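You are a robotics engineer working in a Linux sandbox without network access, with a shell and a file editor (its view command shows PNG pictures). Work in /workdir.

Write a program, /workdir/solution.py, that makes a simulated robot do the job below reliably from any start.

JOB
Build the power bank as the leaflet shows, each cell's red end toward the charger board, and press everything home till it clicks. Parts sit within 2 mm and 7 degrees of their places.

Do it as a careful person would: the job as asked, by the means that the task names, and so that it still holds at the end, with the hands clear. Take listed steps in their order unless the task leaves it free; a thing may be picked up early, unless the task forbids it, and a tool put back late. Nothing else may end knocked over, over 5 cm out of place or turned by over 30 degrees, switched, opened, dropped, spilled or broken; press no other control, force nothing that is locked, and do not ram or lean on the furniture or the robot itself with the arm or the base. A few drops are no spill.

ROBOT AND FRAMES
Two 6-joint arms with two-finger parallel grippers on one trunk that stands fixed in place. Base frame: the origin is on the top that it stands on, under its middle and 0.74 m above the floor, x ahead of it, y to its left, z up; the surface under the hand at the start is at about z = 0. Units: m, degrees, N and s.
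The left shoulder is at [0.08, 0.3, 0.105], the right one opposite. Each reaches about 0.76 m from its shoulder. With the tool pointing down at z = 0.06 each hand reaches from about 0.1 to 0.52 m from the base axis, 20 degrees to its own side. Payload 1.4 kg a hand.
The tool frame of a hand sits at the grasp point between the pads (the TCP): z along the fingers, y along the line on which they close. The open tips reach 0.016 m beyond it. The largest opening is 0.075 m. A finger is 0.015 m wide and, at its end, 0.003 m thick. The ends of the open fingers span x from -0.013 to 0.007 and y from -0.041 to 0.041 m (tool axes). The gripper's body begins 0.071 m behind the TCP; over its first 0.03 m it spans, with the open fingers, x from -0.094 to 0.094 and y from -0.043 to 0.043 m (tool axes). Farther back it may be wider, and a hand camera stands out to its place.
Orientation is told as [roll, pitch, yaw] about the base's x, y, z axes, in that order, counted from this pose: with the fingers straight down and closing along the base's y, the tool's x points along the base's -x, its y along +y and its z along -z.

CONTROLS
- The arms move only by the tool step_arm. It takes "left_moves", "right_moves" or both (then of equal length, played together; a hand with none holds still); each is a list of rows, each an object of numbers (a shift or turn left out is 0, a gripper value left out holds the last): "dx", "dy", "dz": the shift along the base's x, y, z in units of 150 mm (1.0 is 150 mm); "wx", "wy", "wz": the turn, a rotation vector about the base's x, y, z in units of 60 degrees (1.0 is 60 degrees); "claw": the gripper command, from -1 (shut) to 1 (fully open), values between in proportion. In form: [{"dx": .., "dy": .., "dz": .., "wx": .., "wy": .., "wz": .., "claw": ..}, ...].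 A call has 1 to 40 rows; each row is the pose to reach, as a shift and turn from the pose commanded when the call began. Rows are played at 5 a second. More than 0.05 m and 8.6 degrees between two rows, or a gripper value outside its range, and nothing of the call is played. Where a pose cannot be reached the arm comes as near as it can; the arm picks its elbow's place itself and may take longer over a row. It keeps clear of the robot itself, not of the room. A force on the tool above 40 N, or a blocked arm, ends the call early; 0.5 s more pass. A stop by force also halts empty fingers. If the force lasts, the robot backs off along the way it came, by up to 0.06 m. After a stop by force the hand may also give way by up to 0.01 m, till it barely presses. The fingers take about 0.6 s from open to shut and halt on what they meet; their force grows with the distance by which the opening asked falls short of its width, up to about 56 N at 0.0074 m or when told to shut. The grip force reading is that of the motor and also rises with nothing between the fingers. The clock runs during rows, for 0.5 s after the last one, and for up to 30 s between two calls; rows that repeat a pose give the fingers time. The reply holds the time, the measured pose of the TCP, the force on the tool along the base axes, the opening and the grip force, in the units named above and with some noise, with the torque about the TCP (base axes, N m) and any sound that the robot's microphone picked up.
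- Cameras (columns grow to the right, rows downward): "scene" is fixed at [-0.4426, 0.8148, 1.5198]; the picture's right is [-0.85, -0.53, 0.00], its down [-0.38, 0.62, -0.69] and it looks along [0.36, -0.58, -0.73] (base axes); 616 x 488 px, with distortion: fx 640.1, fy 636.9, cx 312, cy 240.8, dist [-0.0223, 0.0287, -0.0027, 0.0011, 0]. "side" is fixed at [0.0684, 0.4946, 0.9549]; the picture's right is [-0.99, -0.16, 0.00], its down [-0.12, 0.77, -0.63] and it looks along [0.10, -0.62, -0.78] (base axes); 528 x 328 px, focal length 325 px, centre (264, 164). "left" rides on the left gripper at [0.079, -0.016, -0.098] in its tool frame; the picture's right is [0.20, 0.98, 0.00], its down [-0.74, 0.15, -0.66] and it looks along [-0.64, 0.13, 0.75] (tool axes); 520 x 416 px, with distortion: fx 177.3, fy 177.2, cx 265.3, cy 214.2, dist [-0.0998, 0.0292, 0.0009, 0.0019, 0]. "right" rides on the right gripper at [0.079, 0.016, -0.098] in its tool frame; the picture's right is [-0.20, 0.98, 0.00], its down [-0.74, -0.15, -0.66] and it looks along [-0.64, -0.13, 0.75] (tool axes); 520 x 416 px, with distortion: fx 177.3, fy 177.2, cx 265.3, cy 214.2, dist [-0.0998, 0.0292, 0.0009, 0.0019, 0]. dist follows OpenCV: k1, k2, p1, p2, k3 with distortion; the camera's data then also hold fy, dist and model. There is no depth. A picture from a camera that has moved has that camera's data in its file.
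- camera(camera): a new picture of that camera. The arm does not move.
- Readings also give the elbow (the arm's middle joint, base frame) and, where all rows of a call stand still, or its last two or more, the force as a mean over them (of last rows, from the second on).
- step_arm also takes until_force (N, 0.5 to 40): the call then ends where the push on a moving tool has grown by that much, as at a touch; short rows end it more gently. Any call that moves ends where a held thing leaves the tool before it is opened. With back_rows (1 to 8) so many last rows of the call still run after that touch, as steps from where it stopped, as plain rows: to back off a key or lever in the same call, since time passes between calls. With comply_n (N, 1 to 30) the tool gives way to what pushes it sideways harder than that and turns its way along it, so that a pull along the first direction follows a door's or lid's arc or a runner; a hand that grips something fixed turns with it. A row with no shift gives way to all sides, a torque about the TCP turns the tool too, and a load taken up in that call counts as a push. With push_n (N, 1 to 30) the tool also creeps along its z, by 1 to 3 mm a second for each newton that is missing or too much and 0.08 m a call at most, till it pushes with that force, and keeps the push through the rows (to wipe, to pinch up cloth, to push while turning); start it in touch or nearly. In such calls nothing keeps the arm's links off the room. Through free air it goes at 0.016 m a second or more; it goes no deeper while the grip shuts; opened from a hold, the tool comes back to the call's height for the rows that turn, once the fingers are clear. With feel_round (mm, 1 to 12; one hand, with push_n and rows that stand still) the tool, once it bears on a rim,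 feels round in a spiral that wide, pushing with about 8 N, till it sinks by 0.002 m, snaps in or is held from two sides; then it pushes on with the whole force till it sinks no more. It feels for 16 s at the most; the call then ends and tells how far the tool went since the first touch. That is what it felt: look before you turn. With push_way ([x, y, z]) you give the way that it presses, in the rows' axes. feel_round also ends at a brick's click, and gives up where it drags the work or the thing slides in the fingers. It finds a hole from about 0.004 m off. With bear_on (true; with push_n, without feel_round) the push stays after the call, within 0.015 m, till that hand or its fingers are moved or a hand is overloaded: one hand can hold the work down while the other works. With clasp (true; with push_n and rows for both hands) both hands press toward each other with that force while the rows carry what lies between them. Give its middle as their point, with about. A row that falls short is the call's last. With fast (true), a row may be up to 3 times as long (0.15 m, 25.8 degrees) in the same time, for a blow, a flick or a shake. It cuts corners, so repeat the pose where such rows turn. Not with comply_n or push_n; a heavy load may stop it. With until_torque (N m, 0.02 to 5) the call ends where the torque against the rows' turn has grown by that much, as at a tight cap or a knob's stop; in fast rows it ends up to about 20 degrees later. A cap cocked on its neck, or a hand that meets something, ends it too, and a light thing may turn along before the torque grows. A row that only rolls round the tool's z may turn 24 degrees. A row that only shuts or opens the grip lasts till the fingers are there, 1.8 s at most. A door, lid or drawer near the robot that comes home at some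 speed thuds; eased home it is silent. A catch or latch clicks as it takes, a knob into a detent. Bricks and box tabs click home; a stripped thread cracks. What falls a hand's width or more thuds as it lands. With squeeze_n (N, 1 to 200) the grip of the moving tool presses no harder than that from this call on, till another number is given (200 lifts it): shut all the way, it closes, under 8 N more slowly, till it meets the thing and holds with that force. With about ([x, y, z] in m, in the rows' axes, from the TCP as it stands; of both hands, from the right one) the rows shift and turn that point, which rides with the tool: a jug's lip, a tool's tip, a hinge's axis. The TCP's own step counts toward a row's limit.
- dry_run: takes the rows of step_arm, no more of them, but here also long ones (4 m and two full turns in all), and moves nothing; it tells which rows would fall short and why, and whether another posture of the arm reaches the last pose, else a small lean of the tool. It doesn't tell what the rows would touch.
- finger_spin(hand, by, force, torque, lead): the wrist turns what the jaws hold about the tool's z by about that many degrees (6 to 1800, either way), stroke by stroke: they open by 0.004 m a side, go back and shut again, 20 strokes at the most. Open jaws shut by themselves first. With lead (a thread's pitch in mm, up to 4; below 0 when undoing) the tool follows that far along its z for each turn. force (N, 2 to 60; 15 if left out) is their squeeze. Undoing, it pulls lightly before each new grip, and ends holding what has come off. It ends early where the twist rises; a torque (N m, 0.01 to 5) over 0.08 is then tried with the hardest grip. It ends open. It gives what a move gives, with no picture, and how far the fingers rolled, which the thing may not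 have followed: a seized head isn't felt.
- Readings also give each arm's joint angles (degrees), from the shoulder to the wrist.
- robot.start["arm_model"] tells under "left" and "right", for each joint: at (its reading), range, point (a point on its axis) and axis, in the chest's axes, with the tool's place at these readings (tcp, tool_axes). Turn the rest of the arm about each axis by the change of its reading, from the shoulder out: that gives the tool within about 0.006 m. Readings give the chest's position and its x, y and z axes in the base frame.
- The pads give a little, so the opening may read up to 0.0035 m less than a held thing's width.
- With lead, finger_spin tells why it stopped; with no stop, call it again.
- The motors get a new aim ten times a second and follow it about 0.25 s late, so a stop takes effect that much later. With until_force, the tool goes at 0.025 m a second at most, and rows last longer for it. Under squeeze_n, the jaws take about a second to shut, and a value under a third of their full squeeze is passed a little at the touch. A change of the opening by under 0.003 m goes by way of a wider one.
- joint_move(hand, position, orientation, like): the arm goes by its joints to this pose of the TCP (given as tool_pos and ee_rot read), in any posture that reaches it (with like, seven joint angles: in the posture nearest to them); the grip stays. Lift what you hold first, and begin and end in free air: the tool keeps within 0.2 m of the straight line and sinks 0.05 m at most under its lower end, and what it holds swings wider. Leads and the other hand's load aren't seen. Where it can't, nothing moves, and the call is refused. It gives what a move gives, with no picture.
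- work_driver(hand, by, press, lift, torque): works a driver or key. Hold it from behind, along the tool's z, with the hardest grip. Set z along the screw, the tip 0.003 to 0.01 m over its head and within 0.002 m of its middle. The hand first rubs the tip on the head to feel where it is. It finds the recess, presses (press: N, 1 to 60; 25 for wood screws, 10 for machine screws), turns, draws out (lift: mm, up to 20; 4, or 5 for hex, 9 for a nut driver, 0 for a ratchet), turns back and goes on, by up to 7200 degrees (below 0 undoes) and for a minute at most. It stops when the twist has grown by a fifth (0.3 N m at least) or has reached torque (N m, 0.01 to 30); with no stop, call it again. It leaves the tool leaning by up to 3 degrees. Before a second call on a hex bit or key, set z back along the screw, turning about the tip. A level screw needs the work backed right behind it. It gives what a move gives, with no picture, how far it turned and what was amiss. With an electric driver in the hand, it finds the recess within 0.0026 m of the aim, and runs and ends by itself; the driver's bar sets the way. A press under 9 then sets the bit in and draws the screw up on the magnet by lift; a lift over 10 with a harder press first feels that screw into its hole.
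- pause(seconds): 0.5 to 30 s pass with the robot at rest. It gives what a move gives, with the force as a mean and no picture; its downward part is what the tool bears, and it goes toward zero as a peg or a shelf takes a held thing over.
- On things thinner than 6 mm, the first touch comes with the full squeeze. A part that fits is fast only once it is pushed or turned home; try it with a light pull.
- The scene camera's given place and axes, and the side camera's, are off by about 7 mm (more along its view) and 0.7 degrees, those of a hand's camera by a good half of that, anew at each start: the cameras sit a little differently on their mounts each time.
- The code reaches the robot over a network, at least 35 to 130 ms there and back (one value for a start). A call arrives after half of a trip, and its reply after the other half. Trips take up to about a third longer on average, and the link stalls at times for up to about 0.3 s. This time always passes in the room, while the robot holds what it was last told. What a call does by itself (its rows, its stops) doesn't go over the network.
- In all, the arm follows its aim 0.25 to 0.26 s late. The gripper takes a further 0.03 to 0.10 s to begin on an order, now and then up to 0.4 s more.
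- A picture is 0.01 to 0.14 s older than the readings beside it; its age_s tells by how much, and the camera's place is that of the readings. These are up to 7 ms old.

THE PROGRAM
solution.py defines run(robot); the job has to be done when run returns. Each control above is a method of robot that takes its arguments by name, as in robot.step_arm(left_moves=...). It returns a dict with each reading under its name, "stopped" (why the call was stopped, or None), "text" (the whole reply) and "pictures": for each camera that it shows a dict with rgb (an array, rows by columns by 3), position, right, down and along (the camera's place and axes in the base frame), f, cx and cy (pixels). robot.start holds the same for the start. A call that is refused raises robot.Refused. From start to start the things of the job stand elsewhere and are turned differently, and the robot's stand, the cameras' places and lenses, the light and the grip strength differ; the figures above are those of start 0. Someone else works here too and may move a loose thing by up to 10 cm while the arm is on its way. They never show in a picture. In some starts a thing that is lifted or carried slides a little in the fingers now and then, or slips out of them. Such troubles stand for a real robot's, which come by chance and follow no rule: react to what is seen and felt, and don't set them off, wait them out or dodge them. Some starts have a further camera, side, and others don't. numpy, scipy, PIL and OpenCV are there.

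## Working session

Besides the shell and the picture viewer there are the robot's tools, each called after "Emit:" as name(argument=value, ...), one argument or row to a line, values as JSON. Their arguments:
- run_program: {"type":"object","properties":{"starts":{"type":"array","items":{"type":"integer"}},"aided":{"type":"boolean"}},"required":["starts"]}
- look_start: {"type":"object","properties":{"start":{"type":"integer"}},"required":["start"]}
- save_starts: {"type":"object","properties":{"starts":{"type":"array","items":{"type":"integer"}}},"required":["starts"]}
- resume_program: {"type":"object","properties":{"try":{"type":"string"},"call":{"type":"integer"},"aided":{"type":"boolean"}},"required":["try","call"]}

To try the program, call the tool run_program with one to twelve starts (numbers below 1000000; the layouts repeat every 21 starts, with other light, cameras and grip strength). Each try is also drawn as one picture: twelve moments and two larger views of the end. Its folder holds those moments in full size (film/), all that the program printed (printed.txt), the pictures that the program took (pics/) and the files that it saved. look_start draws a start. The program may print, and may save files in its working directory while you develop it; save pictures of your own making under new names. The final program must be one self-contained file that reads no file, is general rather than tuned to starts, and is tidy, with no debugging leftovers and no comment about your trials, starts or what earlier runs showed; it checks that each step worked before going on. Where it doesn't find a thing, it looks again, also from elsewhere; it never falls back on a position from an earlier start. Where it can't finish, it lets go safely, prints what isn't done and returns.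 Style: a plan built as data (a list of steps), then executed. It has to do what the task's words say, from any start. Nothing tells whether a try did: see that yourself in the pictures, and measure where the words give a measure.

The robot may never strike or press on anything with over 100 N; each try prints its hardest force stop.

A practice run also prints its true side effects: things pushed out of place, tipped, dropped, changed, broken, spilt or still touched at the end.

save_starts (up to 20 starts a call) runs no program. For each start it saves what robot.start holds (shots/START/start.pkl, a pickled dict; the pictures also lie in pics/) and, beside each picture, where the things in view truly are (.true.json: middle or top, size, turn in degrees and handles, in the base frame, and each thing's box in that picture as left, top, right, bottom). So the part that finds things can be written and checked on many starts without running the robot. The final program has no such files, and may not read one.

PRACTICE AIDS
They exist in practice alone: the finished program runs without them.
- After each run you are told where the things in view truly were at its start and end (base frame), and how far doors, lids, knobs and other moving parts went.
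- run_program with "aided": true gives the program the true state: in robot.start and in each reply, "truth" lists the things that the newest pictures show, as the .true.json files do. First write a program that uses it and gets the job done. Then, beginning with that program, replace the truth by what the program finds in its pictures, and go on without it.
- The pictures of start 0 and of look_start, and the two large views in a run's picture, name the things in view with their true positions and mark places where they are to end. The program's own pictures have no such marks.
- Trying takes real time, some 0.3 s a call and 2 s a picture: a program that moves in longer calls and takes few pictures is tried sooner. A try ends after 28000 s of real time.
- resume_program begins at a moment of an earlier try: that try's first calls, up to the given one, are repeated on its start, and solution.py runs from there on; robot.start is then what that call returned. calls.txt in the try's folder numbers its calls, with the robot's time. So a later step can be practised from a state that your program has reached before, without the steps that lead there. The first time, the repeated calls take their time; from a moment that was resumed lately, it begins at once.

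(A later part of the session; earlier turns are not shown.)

Emit:
run_program(
  starts=[84,85,87,90,91,92,94,95,97,99,101,104],
  aided=true,
)

```text
start 84: the program ran to its end; ended at 1368 s after 871 calls; force stops 0; side effects: none; picture: runs/046_start84/film.png
truly, at the start (base frame, m): white bank shell middle [0.074, -0.51, 0.012], turned -72.0 degrees; red contact strip middle [0.348, -0.13, 0.014], turned 0.0 degrees; yellow contact strip middle [0.394, -0.13, 0.014], turned 0.0 degrees; black contact strip middle [0.44, -0.13, 0.014], turned 0.0 degrees; charger board middle [0.262, -0.105, 0.018], turned -90.0 degrees; level display middle [0.151, -0.166, 0.008], turned -163.0 degrees; blue button cap middle [0.545, -0.113, 0.008], turned -172.0 degrees; round green cell middle [0.27, -0.403, 0.009], turned 147.0 degrees; round green cell middle [0.206, -0.309, 0.009], turned 144.0 degrees; round green cell middle [0.383, -0.472, 0.014], turned 108.0 degrees; round green cell middle [0.276, -0.266, 0.009], turned -79.0 degrees; round green cell middle [0.189, -0.379, 0.009], turned 141.0 degrees; round green cell middle [0.504, -0.622, 0.009], turned 11.0 degrees; orange cell strap middle [0.2, -0.623, 0.013], turned -89.0 degrees; orange cell strap middle [0.3, -0.621, 0.013], turned -89.0 degrees; blue bank lid middle [0.394, -0.313, 0.019], turned -89.0 degrees
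truly, at the end (base frame, m): white bank shell middle [0.07, -0.51, 0.012], turned -30.0 degrees; red contact strip middle [0.022, -0.482, 0.012], turned 150.0 degrees; yellow contact strip middle [0.082, -0.516, 0.012], turned 150.0 degrees; black contact strip middle [0.143, -0.552, 0.012], turned 150.0 degrees; charger board middle [0.007, -0.473, 0.013], turned -30.0 degrees; level display middle [0.008, -0.47, 0.017], turned -31.0 degrees; blue button cap middle [0.006, -0.485, 0.02], turned 27.0 degrees; round green cell middle [0.041, -0.518, 0.013], turned -30.0 degrees; round green cell middle [0.052, -0.499, 0.013], turned -30.0 degrees; round green cell middle [0.113, -0.534, 0.013], turned -30.0 degrees; round green cell middle [0.124, -0.515, 0.013], turned -30.0 degrees; blue bank lid middle [0.07, -0.51, 0.024], turned -30.0 degrees; teal back cover middle [0.42, 0.24, 0.018], turned -90.0 degrees; blue parts rest middle [0.42, 0.24, 0.01], turned -90.0 degrees; open handset middle [0.29, 0.24, 0.014], turned -90.0 degrees; blue parts rest middle [0.34, 0.425, 0.007], turned -90.0 degrees
calls 871 sim 1368 real 1172 cpu 72

start 85: the program ran to its end; ended at 1545 s after 980 calls; force stops 0; side effects: none; picture: runs/046_start85/film.png
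truly, at the start (base frame, m): white bank shell middle [0.216, -0.326, 0.012], turned -2.0 degrees; red contact strip middle [0.348, -0.13, 0.014], turned 0.0 degrees; yellow contact strip middle [0.394, -0.13, 0.014], turned 0.0 degrees; black contact strip middle [0.44, -0.13, 0.014], turned 0.0 degrees; charger board middle [0.262, -0.105, 0.018], turned -90.0 degrees; level display middle [0.323, -0.06, 0.008], turned -97.0 degrees; blue button cap middle [0.125, -0.176, 0.008], turned 156.0 degrees; round green cell middle [0.093, -0.445, 0.009], turned 35.0 degrees; round green cell middle [0.334, -0.675, 0.009], turned 170.0 degrees; round green cell middle [0.19, -0.415, 0.009], turned -48.0 degrees; round green cell middle [0.396, -0.519, 0.014], turned 27.0 degrees; round green cell middle [0.459, -0.478, 0.014], turned 165.0 degrees; round green cell middle [0.493, -0.558, 0.009], turned -94.0 degrees; orange cell strap middle [0.313, -0.614, 0.013], turned -92.0 degrees; orange cell strap middle [0.413, -0.618, 0.013], turned -92.0 degrees; blue bank lid middle [0.405, -0.315, 0.019], turned -98.0 degrees
truly, at the end (base frame, m): white bank shell middle [0.251, -0.304, 0.012], turned -90.0 degrees; red contact strip middle [0.25, -0.248, 0.012], turned -90.0 degrees; yellow contact strip middle [0.251, -0.318, 0.012], turned -89.0 degrees; black contact strip middle [0.252, -0.389, 0.012], turned -90.0 degrees; charger board middle [0.25, -0.231, 0.013], turned -90.0 degrees; level display middle [0.253, -0.231, 0.017], turned -89.0 degrees; blue button cap middle [0.239, -0.237, 0.02], turned 159.0 degrees; round green cell middle [0.273, -0.353, 0.013], turned -90.0 degrees; round green cell middle [0.273, -0.283, 0.013], turned -90.0 degrees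; round green cell middle [0.251, -0.283, 0.013], turned -90.0 degrees; round green cell middle [0.229, -0.283, 0.013], turned -89.0 degrees; round green cell middle [0.229, -0.353, 0.013], turned -90.0 degrees; round green cell middle [0.251, -0.353, 0.013], turned -90.0 degrees; orange cell strap middle [0.251, -0.283, 0.021], turned -90.0 degrees; orange cell strap middle [0.251, -0.353, 0.021], turned -89.0 degrees; blue bank lid middle [0.251, -0.304, 0.025], turned -90.0 degrees
A part has come loose and has not clicked back.
calls 980 sim 1544 real 1328 cpu 75

start 87: the program ran to its end; ended at 1283 s after 825 calls; force stops 0; side effects: none; picture: runs/046_start87/film.png
truly, at the start (base frame, m): white bank shell middle [0.277, -0.269, 0.012], turned -93.0 degrees; red contact strip middle [0.372, -0.088, 0.014], turned -3.0 degrees; yellow contact strip middle [0.418, -0.09, 0.014], turned -3.0 degrees; black contact strip middle [0.464, -0.092, 0.014], turned -3.0 degrees; charger board middle [0.287, -0.058, 0.018], turned -93.0 degrees; level display middle [0.171, -0.196, 0.008], turned -69.0 degrees; blue button cap middle [0.487, -0.37, 0.008], turned -4.0 degrees; round green cell middle [0.094, -0.557, 0.009], turned 144.0 degrees; round green cell middle [0.13, -0.381, 0.009], turned 90.0 degrees; round green cell middle [0.353, -0.549, 0.014], turned -155.0 degrees; round green cell middle [0.416, -0.503, 0.014], turned -7.0 degrees; round green cell middle [0.188, -0.672, 0.009], turned 12.0 degrees; round green cell middle [0.435, -0.622, 0.009], turned 137.0 degrees; orange cell strap middle [0.257, -0.611, 0.013], turned -93.0 degrees; orange cell strap middle [0.357, -0.616, 0.013], turned -93.0 degrees; blue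 bank lid middle [0.413, -0.32, 0.019], turned -83.0 degrees
truly, at the end (base frame, m): white bank shell middle [0.272, -0.265, 0.012], turned -92.0 degrees; red contact strip middle [0.274, -0.209, 0.012], turned -92.0 degrees; yellow contact strip middle [0.272, -0.279, 0.012], turned -92.0 degrees; black contact strip middle [0.269, -0.349, 0.012], turned -92.0 degrees; charger board middle [0.275, -0.192, 0.013], turned -92.0 degrees; level display middle [0.278, -0.192, 0.017], turned -92.0 degrees; round green cell middle [0.292, -0.315, 0.013], turned -92.0 degrees; round green cell middle [0.249, -0.313, 0.013], turned -92.0 degrees; round green cell middle [0.273, -0.244, 0.013], turned -92.0 degrees; round green cell middle [0.295, -0.245, 0.013], turned -92.0 degrees; round green cell middle [0.27, -0.314, 0.013], turned -92.0 degrees; round green cell middle [0.251, -0.243, 0.013], turned -92.0 degrees; orange cell strap middle [0.273, -0.244, 0.021], turned -91.0 degrees; orange cell strap middle [0.27, -0.314, 0.021], turned -92.0 degrees; blue bank lid middle [0.272, -0.265, 0.024], turned -92.0 degrees; teal back cover middle [0.42, 0.24, 0.018], turned -90.0 degrees
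calls 825 sim 1282 real 1102 cpu 63

start 90: the program ran to its end; ended at 1226 s after 819 calls; force stops 0; side effects: none; picture: runs/046_start90/film.png
truly, at the start (base frame, m): white bank shell middle [0.241, -0.18, 0.012], turned -157.0 degrees; red contact strip middle [0.348, -0.03, 0.014], turned 0.0 degrees; yellow contact strip middle [0.394, -0.03, 0.014], turned 0.0 degrees; black contact strip middle [0.44, -0.03, 0.014], turned 0.0 degrees; charger board middle [0.262, -0.005, 0.018], turned -90.0 degrees; level display middle [0.185, -0.275, 0.008], turned -110.0 degrees; blue button cap middle [0.168, 0.02, 0.008], turned -20.0 degrees; round green cell middle [0.23, -0.316, 0.009], turned 7.0 degrees; round green cell middle [0.265, -0.276, 0.009], turned -175.0 degrees; round green cell middle [0.378, -0.584, 0.009], turned 136.0 degrees; round green cell middle [0.287, -0.411, 0.016], turned -73.0 degrees; round green cell middle [0.4, -0.41, 0.014], turned 90.0 degrees; round green cell middle [0.5, -0.466, 0.009], turned 52.0 degrees; orange cell strap middle [0.281, -0.54, 0.013], turned -99.0 degrees; blue bank lid middle [0.405, -0.207, 0.019], turned -92.0 degrees; teal back cover middle [0.42, 0.34, 0.018], turned -90.0 degrees
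truly, at the end (base frame, m): white bank shell middle [0.217, -0.15, 0.012], turned 151.0 degrees; red contact strip middle [0.266, -0.177, 0.012], turned -29.0 degrees; yellow contact strip middle [0.205, -0.143, 0.012], turned -29.0 degrees; black contact strip middle [0.143, -0.109, 0.012], turned -29.0 degrees; charger board middle [0.281, -0.186, 0.013], turned 150.0 degrees; level display middle [0.28, -0.188, 0.017], turned -30.0 degrees; round green cell middle [0.235, -0.16, 0.013], turned 150.0 degrees; round green cell middle [0.225, -0.179, 0.013], turned 151.0 degrees; round green cell middle [0.174, -0.125, 0.013], turned 151.0 degrees; round green cell middle [0.246, -0.141, 0.013], turned 151.0 degrees; round green cell middle [0.164, -0.145, 0.013], turned 151.0 degrees; blue bank lid middle [0.217, -0.149, 0.025], turned 151.0 degrees; teal back cover middle [0.42, 0.34, 0.018], turned -90.0 degrees; blue parts rest middle [0.42, 0.34, 0.01], turned -90.0 degrees; coin motor middle [0.42, 0.185, 0.015], turned -90.0 degrees; open handset middle [0.29, 0.34, 0.014], turned -90.0 degrees
calls 819 sim 1226 real 1055 cpu 62

start 91: the program ran to its end; ended at 1709 s after 1068 calls; force stops 0; side effects: none; picture: runs/046_start91/film.png
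truly, at the start (base frame, m): white bank shell middle [0.248, -0.208, 0.012], turned 88.0 degrees; red contact strip middle [0.385, -0.02, 0.014], turned 8.0 degrees; yellow contact strip middle [0.43, -0.013, 0.014], turned 8.0 degrees; black contact strip middle [0.476, -0.007, 0.014], turned 8.0 degrees; charger board middle [0.296, -0.007, 0.018], turned -82.0 degrees; level display middle [0.087, -0.16, 0.008], turned -175.0 degrees; blue button cap middle [0.417, -0.348, 0.004], turned -4.0 degrees; round green cell middle [0.133, -0.229, 0.009], turned 94.0 degrees; round green cell middle [0.151, -0.39, 0.009], turned -132.0 degrees; round green cell middle [0.133, -0.478, 0.009], turned -15.0 degrees; round green cell middle [0.274, -0.323, 0.009], turned -38.0 degrees; round green cell middle [0.497, -0.189, 0.009], turned 91.0 degrees; round green cell middle [0.505, -0.422, 0.009], turned 122.0 degrees; orange cell strap middle [0.313, -0.562, 0.013], turned -81.0 degrees; orange cell strap middle [0.412, -0.547, 0.013], turned -81.0 degrees; blue bank lid middle [0.397, -0.222, 0.019], turned -91.0 degrees
truly, at the end (base frame, m): white bank shell middle [0.244, -0.204, 0.012], turned 89.0 degrees; red contact strip middle [0.244, -0.26, 0.012], turned -91.0 degrees; yellow contact strip middle [0.245, -0.19, 0.012], turned -91.0 degrees; black contact strip middle [0.246, -0.12, 0.012], turned -91.0 degrees; charger board middle [0.243, -0.277, 0.013], turned 90.0 degrees; level display middle [0.24, -0.277, 0.017], turned 90.0 degrees; blue button cap middle [0.255, -0.272, 0.02], turned -179.0 degrees; round green cell middle [0.245, -0.155, 0.013], turned 89.0 degrees; round green cell middle [0.266, -0.225, 0.013], turned 89.0 degrees;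 round green cell middle [0.244, -0.225, 0.013], turned 89.0 degrees; round green cell middle [0.267, -0.155, 0.013], turned 89.0 degrees; round green cell middle [0.222, -0.225, 0.013], turned 89.0 degrees; round green cell middle [0.223, -0.155, 0.013], turned 89.0 degrees; orange cell strap middle [0.245, -0.155, 0.021], turned -91.0 degrees; blue bank lid middle [0.244, -0.204, 0.024], turned 89.0 degrees; teal back cover middle [0.42, 0.34, 0.018], turned -90.0 degrees
button cap: the cap cannot be turned to suit its seat
left cell of the second row: the cell has moved
calls 1068 sim 1709 real 1590 cpu 180

start 92: the program ran to its end; ended at 1325 s after 889 calls; force stops 0; side effects: none; picture: runs/046_start92/film.png
truly, at the start (base frame, m): white bank shell middle [0.212, -0.358, 0.012], turned -9.0 degrees; red contact strip middle [0.296, -0.083, 0.014], turned -2.0 degrees; yellow contact strip middle [0.342, -0.085, 0.014], turned -2.0 degrees; black contact strip middle [0.387, -0.087, 0.014], turned -2.0 degrees; charger board middle [0.211, -0.054, 0.018], turned -92.0 degrees; level display middle [0.217, -0.216, 0.008], turned -99.0 degrees; blue button cap middle [0.34, -0.271, 0.008], turned 68.0 degrees; round green cell middle [0.276, -0.537, 0.014], turned -51.0 degrees; round green cell middle [0.489, -0.462, 0.009], turned -91.0 degrees; round green cell middle [0.307, -0.454, 0.014], turned 83.0 degrees; round green cell middle [0.362, -0.496, 0.014], turned -92.0 degrees; round green cell middle [0.508, -0.546, 0.009], turned 106.0 degrees; round green cell middle [0.163, -0.465, 0.009], turned -9.0 degrees; orange cell strap middle [0.216, -0.626, 0.013], turned -102.0 degrees; orange cell strap middle [0.313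, -0.647, 0.013], turned -102.0 degrees; blue bank lid middle [0.43, -0.316, 0.019], turned -90.0 degrees
truly, at the end (base frame, m): white bank shell middle [0.263, -0.319, 0.012], turned 75.0 degrees; level display middle [0.241, -0.39, 0.017], turned -105.0 degrees; blue button cap middle [0.257, -0.388, 0.02], turned 82.0 degrees; round green cell middle [0.236, -0.334, 0.013], turned 75.0 degrees; round green cell middle [0.279, -0.345, 0.013], turned 75.0 degrees; round green cell middle [0.257, -0.339, 0.013], turned 76.0 degrees; round green cell middle [0.296, -0.277, 0.013], turned 75.0 degrees; blue bank lid middle [0.262, -0.319, 0.025], turned 75.0 degrees; teal back cover middle [0.42, 0.24, 0.018], turned -90.0 degrees; blue parts rest middle [0.42, 0.24, 0.01], turned -90.0 degrees; open handset middle [0.29, 0.24, 0.014], turned -90.0 degrees; blue parts rest middle [0.34, 0.425, 0.007], turned -90.0 degrees; black parts rest middle [0.288, -0.083, 0.007], turned -92.0 degrees; phone leaflet middle [0.619, 0.24, 0.133], turned -90.0 degrees; coin motor middle [0.42, 0.085, 0.015], turned -90.0 degrees; black loudspeaker middle [0.338, 0.085, 0.013], turned -90.0 degrees
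left cell of the second row: stopped in row 15 (right hand): the held thing left the tool; the commanded pose is now the measured one
calls 889 sim 1325 real 1139 cpu 77

start 94: the program ran to its end; ended at 774 s after 488 calls; force stops 0; side effects: none; picture: runs/046_start94/film.png
truly, at the start (base frame, m): white bank shell middle [0.272, -0.325, 0.012], turned -98.0 degrees; red contact strip middle [0.348, -0.13, 0.014], turned 0.0 degrees; yellow contact strip middle [0.394, -0.13, 0.014], turned 0.0 degrees; black contact strip middle [0.44, -0.13, 0.014], turned 0.0 degrees; charger board middle [0.262, -0.105, 0.018], turned -90.0 degrees; level display middle [0.133, -0.277, 0.008], turned -156.0 degrees; blue button cap middle [0.411, -0.05, 0.008], turned -76.0 degrees; round green cell middle [0.177, -0.408, 0.009], turned 60.0 degrees; round green cell middle [0.112, -0.582, 0.009], turned -13.0 degrees; round green cell middle [0.284, -0.207, 0.009], turned 1.0 degrees; round green cell middle [0.474, -0.639, 0.009], turned 179.0 degrees; round green cell middle [0.272, -0.505, 0.015], turned -136.0 degrees; round green cell middle [0.485, -0.329, 0.009], turned -111.0 degrees; orange cell strap middle [0.361, -0.636, 0.013], turned -67.0 degrees; blue bank lid middle [0.402, -0.313, 0.019], turned -90.0 degrees; black parts rest middle [0.402, -0.303, 0.01], turned -90.0 degrees
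truly, at the end (base frame, m): white bank shell middle [0.273, -0.325, 0.012], turned -99.0 degrees; red contact strip middle [0.348, -0.13, 0.014], turned 0.0 degrees; yellow contact strip middle [0.394, -0.13, 0.014], turned 0.0 degrees; black contact strip middle [0.44, -0.13, 0.014], turned 0.0 degrees; charger board middle [0.284, -0.252, 0.013], turned -98.0 degrees; level display middle [0.133, -0.277, 0.008], turned -156.0 degrees; blue button cap middle [0.271, -0.256, 0.02], turned -70.0 degrees; round green cell middle [0.177, -0.408, 0.009], turned 60.0 degrees; round green cell middle [0.112, -0.582, 0.009], turned -13.0 degrees; round green cell middle [0.284, -0.207, 0.009], turned 1.0 degrees; round green cell middle [0.474, -0.639, 0.009], turned 179.0 degrees; round green cell middle [0.272, -0.505, 0.015], turned -136.0 degrees; round green cell middle [0.485, -0.329, 0.009], turned -111.0 degrees; orange cell strap middle [0.269, -0.676, 0.013], turned -67.0 degrees; blue bank lid middle [0.402, -0.313, 0.019], turned -90.0 degrees; teal back cover middle [0.42, 0.24, 0.018], turned -90.0 degrees
display: no display was found that can be reached
display: no display was found that can be reached
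display: no display was found that can be reached
calls 488 sim 774 real 908 cpu 332

start 95: the program ran to its end; ended at 1373 s after 919 calls; force stops 0; side effects: none; picture: runs/046_start95/film.png
truly, at the start (base frame, m): white bank shell middle [0.239, -0.223, 0.012], turned -63.0 degrees; red contact strip middle [0.319, -0.026, 0.014], turned 1.0 degrees; yellow contact strip middle [0.365, -0.026, 0.014], turned 1.0 degrees; black contact strip middle [0.411, -0.025, 0.014], turned 1.0 degrees; charger board middle [0.232, -0.003, 0.018], turned -89.0 degrees; level display middle [0.493, -0.225, 0.008], turned -41.0 degrees; blue button cap middle [0.148, -0.24, 0.008], turned -93.0 degrees; round green cell middle [0.346, -0.595, 0.009], turned -136.0 degrees; round green cell middle [0.424, -0.377, 0.014], turned 9.0 degrees; round green cell middle [0.139, -0.559, 0.009], turned 40.0 degrees; round green cell middle [0.337, -0.275, 0.009], turned -86.0 degrees; round green cell middle [0.423, -0.433, 0.014], turned 128.0 degrees; round green cell middle [0.444, -0.543, 0.009], turned -77.0 degrees; orange cell strap middle [0.251, -0.522, 0.013], turned -85.0 degrees; orange cell strap middle [0.35, -0.513, 0.013], turned -85.0 degrees; blue bank lid middle [0.405, -0.23, 0.019], turned -90.0 degrees
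truly, at the end (base frame, m): white bank shell middle [0.239, -0.226, 0.012], turned -61.0 degrees; red contact strip middle [0.212, -0.177, 0.012], turned -61.0 degrees; yellow contact strip middle [0.245, -0.239, 0.012], turned -61.0 degrees; black contact strip middle [0.279, -0.3, 0.012], turned -61.0 degrees; charger board middle [0.203, -0.162, 0.013], turned -61.0 degrees; level display middle [0.206, -0.16, 0.017], turned -61.0 degrees; blue button cap middle [0.196, -0.172, 0.02], turned -43.0 degrees; round green cell middle [0.243, -0.28, 0.013], turned -61.0 degrees; round green cell middle [0.229, -0.208, 0.013], turned -61.0 degrees; round green cell middle [0.209, -0.218, 0.013], turned -61.0 degrees; round green cell middle [0.248, -0.197, 0.013], turned -62.0 degrees; round green cell middle [0.262, -0.269, 0.013], turned -61.0 degrees; orange cell strap middle [0.262, -0.269, 0.021], turned -61.0 degrees; blue bank lid middle [0.239, -0.227, 0.025], turned -61.0 degrees; teal back cover middle [0.42, 0.34, 0.018], turned -90.0 degrees; blue parts rest middle [0.42, 0.34, 0.01], turned -90.0 degrees
left cell of the first row: stopped in row 8 (right hand): the held thing left the tool; the commanded pose is now the measured one
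middle cell of the second row: the grip on the cell failed
left cell of the second row: the cell has moved
calls 919 sim 1372 real 1221 cpu 96

start 97: the program ran to its end; ended at 1240 s after 836 calls; force stops 0; side effects: none; picture: runs/046_start97/film.png
truly, at the start (base frame, m): white bank shell middle [0.283, -0.328, 0.012], turned -91.0 degrees; red contact strip middle [0.295, -0.105, 0.014], turned -3.0 degrees; yellow contact strip middle [0.341, -0.108, 0.014], turned -3.0 degrees; black contact strip middle [0.387, -0.11, 0.014], turned -3.0 degrees; charger board middle [0.21, -0.076, 0.018], turned -93.0 degrees; level display middle [0.467, -0.174, 0.008], turned -168.0 degrees; round green cell middle [0.191, -0.313, 0.009], turned 24.0 degrees; round green cell middle [0.237, -0.47, 0.014], turned 33.0 degrees; round green cell middle [0.208, -0.688, 0.009], turned -17.0 degrees; round green cell middle [0.481, -0.649, 0.009], turned 89.0 degrees; round green cell middle [0.353, -0.692, 0.009], turned 98.0 degrees; round green cell middle [0.29, -0.663, 0.009], turned -175.0 degrees; orange cell strap middle [0.254, -0.604, 0.013], turned -89.0 degrees; orange cell strap middle [0.354, -0.602, 0.013], turned -89.0 degrees; blue bank lid middle [0.393, -0.314, 0.019], turned -80.0 degrees; teal back cover middle [0.42, 0.24, 0.018], turned -90.0 degrees
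truly, at the end (base frame, m): white bank shell middle [0.282, -0.321, 0.012], turned -90.0 degrees; red contact strip middle [0.282, -0.265, 0.012], turned -90.0 degrees; yellow contact strip middle [0.282, -0.335, 0.012], turned -90.0 degrees; black contact strip middle [0.283, -0.405, 0.012], turned -90.0 degrees; charger board middle [0.282, -0.247, 0.013], turned -90.0 degrees; level display middle [0.285, -0.247, 0.017], turned 90.0 degrees; round green cell middle [0.282, -0.3, 0.013], turned -90.0 degrees; round green cell middle [0.26, -0.3, 0.013], turned -90.0 degrees; round green cell middle [0.26, -0.37, 0.013], turned -90.0 degrees; round green cell middle [0.304, -0.37, 0.013], turned -90.0 degrees; round green cell middle [0.282, -0.37, 0.013], turned -90.0 degrees; round green cell middle [0.304, -0.3, 0.013], turned -90.0 degrees; orange cell strap middle [0.282, -0.3, 0.021], turned -90.0 degrees; orange cell strap middle [0.282, -0.37, 0.021], turned -91.0 degrees; blue bank lid middle [0.283, -0.321, 0.025], turned -90.0 degrees; teal back cover middle [0.42, 0.24, 0.018], turned -90.0 degrees
calls 836 sim 1240 real 1095 cpu 94

start 99: the program ran to its end; ended at 1527 s after 1015 calls; force stops 0; side effects: none; picture: runs/046_start99/film.png
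truly, at the start (base frame, m): white bank shell middle [0.29, -0.206, 0.012], turned -89.0 degrees; red contact strip middle [0.339, -0.027, 0.014], turned 3.0 degrees; yellow contact strip middle [0.385, -0.025, 0.014], turned 3.0 degrees; black contact strip middle [0.431, -0.022, 0.014], turned 3.0 degrees; charger board middle [0.251, -0.007, 0.018], turned -87.0 degrees; level display middle [0.194, -0.151, 0.008], turned -171.0 degrees; blue button cap middle [0.473, -0.053, 0.008], turned 88.0 degrees; round green cell middle [0.17, -0.569, 0.009], turned 134.0 degrees; round green cell middle [0.155, -0.05, 0.009], turned 82.0 degrees; round green cell middle [0.311, -0.322, 0.009], turned -145.0 degrees; round green cell middle [0.192, -0.31, 0.009], turned -151.0 degrees; round green cell middle [0.491, -0.402, 0.009], turned 110.0 degrees; round green cell middle [0.489, -0.52, 0.009], turned -102.0 degrees; orange cell strap middle [0.271, -0.546, 0.013], turned -110.0 degrees; orange cell strap middle [0.366, -0.579, 0.013], turned -110.0 degrees; blue bank lid middle [0.415, -0.217, 0.019], turned -112.0 degrees
truly, at the end (base frame, m): white bank shell middle [0.287, -0.198, 0.012], turned -90.0 degrees; red contact strip middle [0.286, -0.143, 0.012], turned -90.0 degrees; yellow contact strip middle [0.287, -0.212, 0.012], turned -89.0 degrees; black contact strip middle [0.287, -0.282, 0.012], turned -90.0 degrees; charger board middle [0.286, -0.125, 0.013], turned -90.0 degrees; level display middle [0.289, -0.125, 0.017], turned 90.0 degrees; blue button cap middle [0.275, -0.13, 0.02], turned 137.0 degrees; round green cell middle [0.309, -0.247, 0.013], turned -90.0 degrees; round green cell middle [0.287, -0.177, 0.013], turned -90.0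 degrees; round green cell middle [0.265, -0.247, 0.013], turned -90.0 degrees; round green cell middle [0.265, -0.177, 0.013], turned -90.0 degrees; round green cell middle [0.287, -0.247, 0.013], turned -90.0 degrees; orange cell strap middle [0.288, -0.247, 0.023], turned -103.0 degrees; orange cell strap middle [0.287, -0.177, 0.021], turned -89.0 degrees; blue bank lid middle [0.287, -0.198, 0.025], turned -89.0 degrees; teal back cover middle [0.42, 0.34, 0.018], turned -90.0 degrees
A part has come loose and has not clicked back.
A part has come loose and has not clicked back.
calls 1015 sim 1527 real 1369 cpu 78

start 101: the program ran to its end; ended at 1203 s after 839 calls; force stops 0; side effects: none; picture: runs/046_start101/film.png
truly, at the start (base frame, m): white bank shell middle [0.266, -0.328, 0.012], turned -82.0 degrees; red contact strip middle [0.337, -0.143, 0.014], turned -4.0 degrees; yellow contact strip middle [0.383, -0.147, 0.014], turned -4.0 degrees; black contact strip middle [0.429, -0.15, 0.014], turned -4.0 degrees; charger board middle [0.253, -0.112, 0.018], turned -94.0 degrees; level display middle [0.301, -0.041, 0.008], turned 9.0 degrees; blue button cap middle [0.428, -0.031, 0.008], turned -155.0 degrees; round green cell middle [0.477, -0.489, 0.012], turned -128.0 degrees; round green cell middle [0.147, -0.424, 0.009], turned -89.0 degrees; round green cell middle [0.39, -0.476, 0.016], turned -33.0 degrees; round green cell middle [0.169, -0.34, 0.009], turned -142.0 degrees; round green cell middle [0.493, -0.59, 0.009], turned 94.0 degrees; round green cell middle [0.133, -0.519, 0.009], turned -65.0 degrees; orange cell strap middle [0.307, -0.644, 0.013], turned -92.0 degrees; orange cell strap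 middle [0.407, -0.647, 0.013], turned -92.0 degrees; blue bank lid middle [0.392, -0.332, 0.019], turned -98.0 degrees
truly, at the end (base frame, m): white bank shell middle [0.259, -0.31, 0.012], turned -82.0 degrees; charger board middle [0.248, -0.237, 0.013], turned -82.0 degrees; level display middle [0.251, -0.237, 0.017], turned -82.0 degrees; blue button cap middle [0.238, -0.244, 0.02], turned 75.0 degrees; round green cell middle [0.244, -0.362, 0.013], turned -82.0 degrees; round green cell middle [0.234, -0.292, 0.013], turned -82.0 degrees; round green cell middle [0.277, -0.286, 0.013], turned -82.0 degrees; round green cell middle [0.256, -0.289, 0.013], turned -82.0 degrees; round green cell middle [0.287, -0.356, 0.013], turned -82.0 degrees; round green cell middle [0.266, -0.359, 0.013], turned -82.0 degrees; orange cell strap middle [0.266, -0.359, 0.021], turned -83.0 degrees; orange cell strap middle [0.256, -0.289, 0.021], turned -83.0 degrees; blue bank lid middle [0.259, -0.31, 0.024], turned -82.0 degrees; teal back cover middle [0.42, 0.24, 0.018], turned -90.0 degrees; blue parts rest middle [0.42, 0.24, 0.01], turned -90.0 degrees; open handset middle [0.29, 0.24, 0.014], turned -90.0 degrees
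red strip: the red strip does not go in
lid: stopped in row 6 (right hand): the held thing left the tool; the commanded pose is now the measured one
calls 839 sim 1203 real 1064 cpu 72

start 104: the program ran to its end; ended at 1474 s after 951 calls; force stops 0; side effects: none; picture: runs/046_start104/film.png
truly, at the start (base frame, m): white bank shell middle [0.211, -0.249, 0.012], turned 106.0 degrees; red contact strip middle [0.293, -0.031, 0.014], turned 1.0 degrees; yellow contact strip middle [0.339, -0.03, 0.014], turned 1.0 degrees; black contact strip middle [0.385, -0.029, 0.014], turned 1.0 degrees; charger board middle [0.207, -0.007, 0.018], turned -89.0 degrees; level display middle [0.472, -0.052, 0.008], turned 118.0 degrees; blue button cap middle [0.366, -0.342, 0.008], turned 69.0 degrees; round green cell middle [0.502, -0.497, 0.009], turned 105.0 degrees; round green cell middle [0.232, -0.431, 0.014], turned 178.0 degrees; round green cell middle [0.336, -0.593, 0.009], turned 132.0 degrees; round green cell middle [0.309, -0.306, 0.009], turned -66.0 degrees; round green cell middle [0.478, -0.302, 0.009], turned 107.0 degrees; orange cell strap middle [0.237, -0.519, 0.013], turned -92.0 degrees; orange cell strap middle [0.337, -0.522, 0.013], turned -92.0 degrees; blue bank lid middle [0.4, -0.226, 0.019], turned -92.0 degrees; teal back cover middle [0.42, 0.34, 0.018], turned -90.0 degrees
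truly, at the end (base frame, m): white bank shell middle [0.22, -0.228, 0.012], turned 95.0 degrees; black contact strip middle [0.214, -0.144, 0.012], turned -85.0 degrees; charger board middle [0.226, -0.301, 0.013], turned 95.0 degrees; level display middle [0.223, -0.301, 0.017], turned 94.0 degrees; blue button cap middle [0.237, -0.295, 0.02], turned 123.0 degrees; round green cell middle [0.2, -0.251, 0.013], turned 95.0 degrees; round green cell middle [0.222, -0.249, 0.013], turned 95.0 degrees; round green cell middle [0.216, -0.179, 0.013], turned 95.0 degrees; orange cell strap middle [0.222, -0.249, 0.021], turned -86.0 degrees; orange cell strap middle [0.216, -0.179, 0.021], turned -86.0 degrees; blue bank lid middle [0.22, -0.228, 0.024], turned 95.0 degrees; teal back cover middle [0.42, 0.34, 0.018], turned -90.0 degrees; blue parts rest middle [0.42, 0.34, 0.01], turned -90.0 degrees; coin motor middle [0.42, 0.185, 0.015], turned -90.0 degrees; open handset middle [0.29, 0.34, 0.014], turned -90.0 degrees; black loudspeaker middle [0.338, 0.185, 0.013], turned -90.0 degrees
calls 951 sim 1474 real 1304 cpu 116
```

```bash
cd /workdir; cat w/lg.sh; python w/sum.py 046 85 99 94 91 | cut -c1-220 | head -150
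```

```text
#!/bin/sh
# lg.sh RUN START [from-call] [to-call] : condensed log
awk -v a=${3:-0} -v b=${4:-99999} '{n=substr($1,2)+0; if ($1 ~ /^\[/ && n>=a && n<=b) print}' /workdir/runs/$(printf %03d $1)_start$2/log.txt | grep -v -E "SAVED|calibrate|let_go|find |insert .*->|pick_up.*->|fetch|fasten|TROUBLE|align .*->|sight_shell.*True|lower .*True|kept_in_grip.*True|(glide|push|settle).*-> None err \[ ?-?[01]\.[0-9]* +-?[01]\.[0-9]* +-?[01]\..*F \[ ?-?[0-3]\.[0-9]* +-?[0-3]\.[0-9]* +-?[0-${Z:-3}]\.[0-9]* *\]${X:+|$X}" | sed -E 's/ +/ /g; s/(err \[ ?[^ ]+ [^ ]+ [^ ]+)[^]]*/\1/; s/ arr( [^ ]*| \(.*\))? -> (True|False) Fit\(P\([^)]*\)/ \2/; s/close_in .*END/close_in/; s/locate .*->/locate/; s/(sight_loose v[0-9]+) .*->/\1/; s/(choose [a-z ]*) -> .*Pick/\1 Pick/; s/^\[([0-9]+) [0-9]+s\]/\1/; s/-> None //; s/push P\([^)]*\)/push/; s/(STATE [a-z ]*) shell .* ([a-z]+\([^)]*\))$/\1/; s/(grip .*) at P.*/\1/; s/ of the (first|second) row//; s/lower P\([^)]*\)/lower/; s/ (pace|shake|within|tries)=[0-9.]*//g' | cut -c1-${W:-170}
== start 85 steps 15 calls 979 sim 1544
  1 charger board: 73:find_shell; 91:put_down
  7 middle cell: 398:gone
  15 lid shell: 855:POP
== start 91 steps 15 calls 1067 sim 1709
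  2 button cap: 139:put_down; 169:put_down; 198:put_down; 226:put_down; 254:put_down; 254:the cap cannot be turned to suit its seat; 290:put_down
  9 left cell: 660:put_down
  10 middle cell: 738:put_down
  12 left cell: 844:the cell has moved; 855:gone; 879:put_down
== start 94 steps 2 calls 487 sim 774
  ..184:gone; 199:gone; 208:gone; 217:gone; 226:gone; 241:gone; 256:gone; 271:gone; 271:no display was found that can be reached; 288:gone; 324:gone; 339:gone; 354:gone; 372:gone; 381:gone; 390:gone; 399:gone; 399:no dis
== start 99 steps 15 calls 1014 sim 1527
  1 charger board: 75:gone
  14 second strap: 707:POP; 716:POP; 743:POP; 750:POP; 811:POP
  15 lid shell: 901:examine; 911:POP; 1003:POP
```

```bash
cd /workdir; Z=0 W=200 sh w/lg.sh 46 85 835 999 | head -90
```

```text
835 grip 72.00 72.4
836 glide P(252.9,-299.9,36.0 h-89.2 t0.2) err [-0.77 0.87 -0.22] F [-1. 0.8 -1.7]
837 sight_shell v837 -> False Fit(P(249.8,-301.4,0.4 h-89.4 t0.1) s0.38 v0.59)
837 seems_placed lid -> True 
838 settle P(252.9,-299.8,36.9 h-89.2 t0.1) 0 err [-0.5 0.09 0.6] F [0.2 0.5 1. ]
839 glide P(252.9,-299.8,28.8 h-89.2 t0.1) err [ 0.28 -0.42 2.13] F [ 0. -0.6 0.6]
840 push 4 err [ 0.08 -0.24 1.56] F [-2. 1.2 5.6]
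841 push 8 err [-0.15 0.16 1.36] F [0. 0.2 6.9]
842 push 12 err [0.04 0.98 1.27] F [ 0.8 0.7 11.6]
843 push 16 err [-0.03 0.79 1.07] F [ 1.7 1. 14. ]
844 push 20 err [-0.14 0.91 0.78] F [ 0.7 0.2 18.5]
845 push 24 err [-1.01 1.51 -0.74] F [-0.1 -0.1 22.1]
847 glide P(252.9,-299.8,36.0 h-89.2 t0.1) err [-0.42 -1.1 2.55] F [0.3 0.1 0.9]
847 press lid (0 0 5.40) -> True 
848 sight_shell v848 -> False Fit(P(250.3,-301.3,0.4 h-89.3 t0.1) s0.43 v0.54)
848 seems_placed lid -> True 
850 glide P(252.2,-249.8,28.7 h-89.2 t0.1) err [ 0.91 0.88 3.05] F [1.5 0.2 3.3]
851 push 4 err [ 0.71 1.01 2.86] F [0.9 0.6 5.1]
852 push 8 err [ 0.71 0.83 2.57] F [0.4 0.5 8.3]
853 push 12 err [ 0.79 0.93 2.17] F [-0.5 -1.4 12.7]
854 push 16 err [ 0.69 1.03 1.97] F [-0.2 0.5 16.2]
855 !! None ['heard: pop']
855 push 20 err [ 0.48 1.25 1.48] F [ 0.7 0.7 19.5]
856 push 24 err [ 0.13 1.03 0.37] F [ 0.8 1.9 22.8]
858 press lid (-50 0 5.40) -> True 
859 sight_shell v859 -> False Fit(P(249.6,-289.7,0.6 h-88.9 t0.1) s0.22 v0.51)
859 seems_placed lid -> True 
862 glide P(253.8,-359.8,29.0 h-89.2 t0.1) err [ 0.55 -0.52 1.12] F [0.6 2.9 7.6]
863 push 4 err [ 0.44 0.55 0.53] F [0.7 0.5 3.3]
864 push 8 err [0.23 0.57 0.04] F [0.1 0.2 7.3]
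865 push 12 err [ 0.14 0.69 -0.36] F [0.3 0.3 9.6]
866 push 16 err [ 0.24 1.32 -0.95] F [ 0.9 0.9 12.7]
867 push 20 err [-0.39 1.54 -1.75] F [ 0.4 -0.3 15.2]
868 push 24 err [-0.68 1.55 -1.95] F [ 2.1 0.2 19.1]
870 !! None ['heard: snap']
870 press lid (60 0 5.40) -> True 
874 push 4 err [0.53 0.37 0.54] F [0.8 0.9 4.8]
875 push 8 err [0.92 1.6 0.25] F [ 0.9 -0.3 6.9]
876 push 12 err [ 0.55 1.22 -0.05] F [ 0.9 -0.5 11.4]
877 push 16 err [ 0.53 1.72 -0.25] F [ 0.6 0.2 14.5]
878 push 20 err [ 0.26 1.47 -0.44] F [ 2.4 1.5 17.8]
879 push 24 err [-0.52 2.08 -2.15] F [ 0.5 -0.5 20. ]
881 glide P(253.8,-359.8,36.0 h-89.2 t0.1) err [-1.62 -0.7 -0.33] F [-2.5 1.8 -1.3]
881 press lid (60 0 5.40) -> True 
883 glide P(231.6,-349.1,26.3 h-89.2 t0.1) err [ 1.41 0.33 3.4] F [0. 0.7 3. ]
884 push 4 err [ 1.39 0.85 3.] F [-0.7 0.5 7.7]
885 push 8 err [ 1.2 0.87 2.71] F [0.3 0.5 9. ]
886 push 12 err [ 1. 0.89 2.51] F [-0.7 0.6 12.6]
887 push 16 err [ 1. 1.61 2.52] F [ 0.9 -0.6 15.3]
888 push 20 err [0.55 2.34 0.71] F [ 0.2 -0.5 20.2]
889 push 24 err [-0.72 1.94 -0.3] F [ 0.5 1.4 21.5]
891 press second strap (0 -22 6) -> True 
894 glide P(230.6,-279.1,26.1 h-89.2 t0.1) err [-0.06 -0.02 3.6] F [-0.1 0.7 3.6]
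895 push 4 err [-0.25 0.42 3.41] F [-0.4 0.7 4.7]
896 push 8 err [-0.68 1.05 3.12] F [-0.2 -0.5 8. ]
897 push 12 err [-0.68 1.05 2.92] F [ 0.1 0.5 14.6]
898 push 16 err [-0.77 0.97 2.62] F [-0.1 1.5 18.4]
899 push 20 err [-0.87 1.27 2.22] F [ 1.2 1. 21. ]
900 push 24 err [-1.94 1.05 0.3] F [ 0.4 0.7 22.7]
902 press first strap (0 -22 6) -> True 
905 glide P(275.7,-348.5,24.5 h-89.2 t0.1) err [ 1.44 -1.36 5.12] F [ 0.3 -0.5 6.3]
906 push 4 err [ 1.35 -0.47 4.61] F [-1. 0. 8.5]
908 press left cell (0 0 9) -> False 
909 glide P(231.6,-349.1,32.5 h-89.2 t0.1) 0 err [-0.44 0.9 -1.47] F [-0.1 -0.3 -2.1]
909 settle P(231.6,-349.1,32.5 h-89.2 t0.1) 0 err [-0.44 0.9 -1.47] F [-0.1 -0.3 -2.1]
910 glide P(231.6,-349.1,24.5 h-89.2 t0.1) err [ 0.98 0.11 5.18] F [1.5 1.2 5.1]
911 push 4 err [ 1.08 0.85 4.59] F [-0.7 0.9 6.9]
913 press right cell (0 0 9) -> False 
916 glide P(253.6,-348.8,24.5 h-89.2 t0.1) err [ 2.39 -0.11 5.13] F [0.8 1. 5.8]
917 push 4 err [ 2.19 0.23 4.95] F [0.3 0.9 6.8]
919 press middle cell (0 0 9) -> False 
922 glide P(274.6,-278.5,24.3 h-89.2 t0.1) err [ 1.01 -0.98 5.17] F [-0.3 0.6 5.2]
923 push 4 err [ 0.91 -0.66 4.88] F [0.1 0.8 7.4]
925 press left cell (0 0 9) -> False 
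928 glide P(230.6,-279.1,24.3 h-89.2 t0.1) err [ 0.93 0.86 5.2] F [-1.4 -0.3 5.1]
929 push 4 err [ 0.71 1.31 4.91] F [1. 0.7 8. ]
931 press right cell (0 0 9) -> False 
932 glide P(252.6,-278.8,32.3 h-89.2 t0.1) 0 err [ 1.6 1.01 2.06] F [-0.1 -0.3 0.6]
934 glide P(252.6,-278.8,24.3 h-89.2 t0.1) err [ 0.83 -0.05 5.36] F [ 1. -0.1 6.3]
935 push 4 err [ 0.61 0.58 4.96] F [ 0.1 0.7 10.5]
937 press middle cell (0 0 9) -> False 
940 glide P(254.8,-226.2,27.0 h-89.2 t0.1) err [ 0.33 1.77 2.49] F [ 0. -0.5 2.1]
941 push 3 err [ 0.11 2.2 2.4] F [-0.3 0.1 3.3]
942 push 5 err [ 0.11 2.42 2.21] F [-0.3 0.9 6.3]
943 push 6.50 err [ 0.31 2. 2.1] F [-1.5 -0.8 7. ]
944 push 8 err [ 0.11 2.32 1.91] F [-1.2 -0.1 8.4]
945 push 9 err [ 0.11 2.42 1.91] F [0.7 0.4 9.3]
946 push 10 err [ 0.2 2.12 1.81] F [ 0.4 0.5 10.7]
947 push 11 err [-0.01 2.62 1.71] F [-1.7 -1.1 11.9]
948 push 12 err [-0. 2.32 1.71] F [-0.1 -0.7 12.1]
```

```bash
cd /workdir; Z=0 W=200 sh w/lg.sh 46 99 675 830 | head -120
```

```text
678 close_in Fit(P(265.2,-546.1,10.6 h-109.5 t0.1) s0.89 v1.00)
679 make_up P(265.0,-546.4,13.6 h160.5 t10.0) 1.60 err [ 0.05 0.99 -0.67] F [0.6 0.2 0.3]
680 grip 0 15 13.3
686 sight_held v686 True s0.98 v0.56) held P(-0.2,-0.0,2.1 h-90.0 t0.6) EST (51.7,1.8,44.3) y0 t1 TRUE (53.0,3.0,43.0) y1 t10 foot38
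688 sight_held v688 True s1.00 v0.56) held P(-0.2,-0.0,2.1 h-90.0 t0.5) EST (48.8,-0.5,31.0) y0 t0 TRUE (48.0,0.0,30.0) y1 t11 foot26
690 sight_held v690 True s0.98 v0.56) held P(-0.3,-0.0,2.1 h-90.0 t0.5) EST (48.7,0.1,30.8) y-0 t0 TRUE (48.0,1.0,30.0) y0 t11 foot25
692 sight_held v692 True s1.00 v0.56) held P(-0.3,-0.0,2.0 h-90.0 t0.5) EST (48.8,-0.1,30.7) y0 t0 TRUE (49.0,0.0,30.0) y0 t11 foot26
694 sight_held v694 True s0.98 v0.56) held P(-0.3,-0.0,2.0 h-90.0 t0.5) EST (48.3,1.2,27.0) y-0 t0 TRUE (47.0,2.0,26.0) y0 t11 foot22
695 grip 18.00 18.5
697 seems_placed second strap -> True 
700 push 4 err [ 0.95 -0.3 0.38] F [0.3 0.5 1.3]
701 push 8 err [ 0.87 0.15 -0.22] F [-0.6 -0.8 5.7]
702 push 12 err [ 1.07 -0.14 -0.52] F [0.8 1. 8.6]
703 push 16 err [ 1.17 -0.37 -1.01] F [-1.2 -0.2 12.1]
704 push 20 err [ 1.37 -0.46 -1.41] F [ 0.2 -0.4 16. ]
705 !! None ['heard: snap']
705 push 24 err [ 1.25 -1.25 -1.8] F [-0.7 -1.3 19.3]
707 !! None ['heard: pop']
707 glide P(281.9,-247.3,36.0 h-179.6 t0.2) err [ 0.71 -0.59 -0.55] F [ 0.9 0.1 -1.6]
707 press second strap (0 0 6) -> True 
708 glide P(259.9,-247.5,34.4 h-179.6 t0.2) 0 err [ 0.31 -0.28 -0.11] F [-0.1 0.3 -1.4]
708 settle P(259.9,-247.5,34.4 h-179.6 t0.2) 0 err [ 0.31 -0.28 -0.11] F [-0.1 0.3 -1.4]
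710 push 4 err [ 1.24 -0.22 -0.26] F [-0.5 0.1 2.5]
711 push 8 err [ 1.42 -0.6 -0.75] F [-0.9 -0.5 5.3]
712 push 12 err [ 1.33 -0.34 -1.15] F [-0.5 0.2 8.2]
713 push 16 err [ 1.32 -0.73 -1.45] F [-0.9 0.2 12.1]
714 !! None ['heard: snap']
714 push 20 err [ 1.22 -1.12 -1.84] F [-0.6 0.6 16. ]
716 !! None ['heard: pop']
716 press second strap (0 -22 6) -> True 
719 push 4 err [ 3.12 0.5 -0.59] F [ 0.7 -0.3 2.3]
720 push 8 err [ 3.12 0.4 -0.89] F [0.2 0.4 5.4]
721 push 12 err [ 3.23 0.08 -1.58] F [0.8 0.8 9. ]
722 push 16 err [ 3.14 0.25 -1.97] F [ 0.1 0.3 11.8]
723 push 20 err [ 3.53 -0.44 -2.07] F [ 0.8 0.5 16.8]
724 push 24 err [ 3.53 -0.54 -2.46] F [ 0.5 0.8 19. ]
726 press first strap (0 -22 6) -> True 
728 glide P(303.9,-247.2,24.4 h-179.6 t0.2) err [ 0.18 -0.43 2.59] F [-1.4 0. 1.6]
729 push 4 err [ 0.58 -0.13 1.89] F [-1.7 0. 3.7]
730 push 8 err [ 0.38 -0.43 1.49] F [-0.9 0.2 6.7]
731 push 12 err [ 0.46 -0.72 1.2] F [ 0.8 0.8 10.3]
732 push 16 err [ 0.47 -0.35 0.6] F [-1. 0.2 14. ]
733 push 20 err [ 0.57 -0.75 0.3] F [ 0.9 0.1 18.2]
734 push 24 err [ 0.46 -0.48 0.11] F [-1.9 0.8 21.9]
736 press left cell (0 0 9) -> True 
738 glide P(259.8,-247.5,24.6 h-179.6 t0.2) err [ 2.29 -0.02 2.15] F [0.9 0.3 1.5]
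739 push 4 err [ 2.6 -0.12 1.35] F [-0.4 -0.1 2.3]
740 push 8 err [ 2.8 -0.41 0.95] F [-0.4 0.2 5.9]
741 !! None ['heard: snap']
741 push 12 err [ 2.29 -0.8 0.45] F [-0.8 1.2 10.1]
743 !! None ['heard: pop']
743 press right cell (0 0 9) -> True 
745 glide P(281.8,-247.3,24.5 h-179.6 t0.2) err [ 0.94 0.75 2.48] F [-0.8 -0.4 1. ]
746 push 4 err [ 1.14 0.45 2.08] F [ 0. -0.6 3. ]
747 push 8 err [ 1.05 0.72 1.59] F [-0.7 0.2 6.8]
748 !! None ['heard: snap']
748 push 12 err [ 0.94 0.03 1.19] F [ 1.2 0.5 11.4]
750 !! None ['heard: pop']
750 press middle cell (0 0 9) -> True 
751 glide P(303.5,-177.2,32.5 h-179.6 t0.2) 0 err [ 0.61 -0.36 -0.38] F [-0.5 0. -1.4]
751 settle P(303.5,-177.2,32.5 h-179.6 t0.2) 0 err [ 0.61 -0.36 -0.38] F [-0.5 0. -1.4]
752 glide P(303.4,-177.2,24.5 h-179.6 t0.2) err [ 0.71 -0.28 1.66] F [-0.2 0. 1.1]
753 push 4 err [ 0.92 -0.39 1.36] F [-0.8 0.5 3.7]
754 push 8 err [ 1.23 -0.42 0.86] F [1.1 0.4 7.1]
755 push 12 err [ 1.43 -0.81 0.37] F [ 0.4 -0.2 11.1]
756 push 16 err [ 1.14 -0.84 -0.03] F [ 0. -0.8 13.2]
757 push 20 err [ 1.14 -0.64 -0.43] F [ 0.9 -0.4 17.2]
758 push 24 err [ 1.33 -1.04 -0.82] F [ 1. 0.2 21.7]
760 press left cell (0 0 9) -> True 
763 glide P(259.3,-177.5,24.6 h-179.6 t0.2) err [ 0.18 0.02 1.5] F [ 1.2 -0.8 1.2]
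764 push 4 err [ 0.3 -0.01 1.11] F [-1.5 -0.5 2.9]
765 push 8 err [ 0.11 -0.04 0.81] F [-0.8 -0.2 6.1]
766 push 12 err [ 0.3 -0.63 0.22] F [ 0.1 -0.2 10.9]
767 push 16 err [ 0.21 -0.44 -0.08] F [-0.6 -0.4 13. ]
768 push 20 err [ 0.32 -0.27 -0.28] F [ 0.5 0.3 18.5]
769 push 24 err [ 0.32 -0.37 -0.57] F [-0.1 -0.8 20.7]
771 press right cell (0 0 9) -> True 
772 glide P(281.4,-177.3,32.6 h-179.6 t0.2) 0 err [-0.25 0.04 -0.59] F [-0.8 0. -1. ]
772 settle P(281.4,-177.3,32.6 h-179.6 t0.2) 0 err [-0.25 0.04 -0.59] F [-0.8 0. -1. ]
774 push 4 err [ 0.81 -0.29 1.26] F [0.2 0. 3.2]
775 push 8 err [ 0.82 -0.52 0.76] F [-0.6 0.7 6.3]
776 push 12 err [ 0.63 -0.45 0.37] F [-0.4 1. 11.2]
777 push 16 err [ 0.62 -0.55 0.27] F [ 0.6 -0.5 14.4]
778 push 20 err [ 0.82 -0.94 -0.13] F [ 0.5 0.4 18.3]
779 push 24 err [ 0.84 -0.75 -0.33] F [ 0.4 0.5 22.1]
781 press middle cell (0 0 9) -> True 
784 push 3 err [ 0.48 -0.49 -0.41] F [-1.2 -0.6 2. ]
785 push 5 err [ 0.7 -0.69 -0.51] F [ 0.3 -0.3 2.2]
786 push 6.50 err [ 0.9 -0.88 -0.61] F [0.3 0.8 4.4]
787 push 8 err [ 0.7 -0.59 -0.91] F [0.9 1.4 7.3]
788 push 9 err [ 0.71 -0.72 -1.01] F [-1.3 -0.3 7.3]
789 push 10 err [ 0.9 -1.11 -1.] F [-0.5 -0.6 7.5]
790 push 11 err [ 0.9 -1.01 -1.1] F [-0.5 -0.1 8.6]
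791 push 12 err [ 0.8 -0.91 -1.2] F [-0.3 -0.2 9.6]
792 push 13 err [ 0.71 -0.82 -1.3] F [ 1. 0.2 10.5]
793 push 14.50 err [ 0.9 -1.11 -1.5] F [-0.6 -0.3 11.9]
794 push 16 err [ 0.32 -0.52 -1.71] F [ 0.8 -0.6 13.1]
795 push 18 err [ 0.61 -1.02 -1.8] F [-0.1 -0.4 14.8]
797 press display (0 0 15.20) -> True 
800 push 3 err [ 1.09 0.01 -0.53] F [-1.5 -1.2 1.7]
801 push 5 err [ 1.49 -0.38 -0.63] F [0.4 0.1 1.7]
802 push 6.50 err [ 1.3 -0.11 -0.82] F [-0.1 -0.7 5.1]
803 push 8 err [ 1.2 -0.12 -1.03] F [ 0.1 -0.4 6.3]
804 push 9 err [ 1.59 -0.41 -1.12] F [-0.9 -0.6 6.2]
805 push 10 err [ 1.5 -0.41 -1.12] F [-0.8 0.5 7.6]
806 push 11 err [ 1.6 -0.51 -1.32] F [ 0.6 -0.6 8.4]
807 push 12 err [ 1.69 -0.71 -1.32] F [-0.5 1.5 9.9]
808 push 13 err [ 1.69 -0.83 -1.41] F [-1.4 0. 8.9]
809 push 14.50 err [ 1.8 -0.83 -1.61] F [-0.2 0.2 11.1]
810 push 16 err [ 1.6 -0.44 -1.61] F [-0.2 -0.3 11.9]
811 !! None ['heard: pop']
811 push 18 err [ 1.7 -0.74 -2.01] F [-0.5 -0.1 13.4]
813 press button cap (0 0 15) -> True 
816 push 4 err [ 1.66 0.18 0.51] F [-0.5 0.6 1.8]
817 push 8 err [ 1.86 0.06 0.12] F [-0.6 0. 5.8]
818 push 12 err [ 1.7 0.52 -0.38] F [-0.3 1.1 9.8]
819 push 16 err [ 1.8 0.32 -1.18] F [ 0.3 0.6 11.7]
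820 push 20 err [ 1.8 -0.18 -1.97] F [-0.6 -0.1 15.6]
821 !! None ['heard: snap']
821 push 24 err [ 1.8 -0.21 -2.46] F [-0.7 -0.6 19.2]
```

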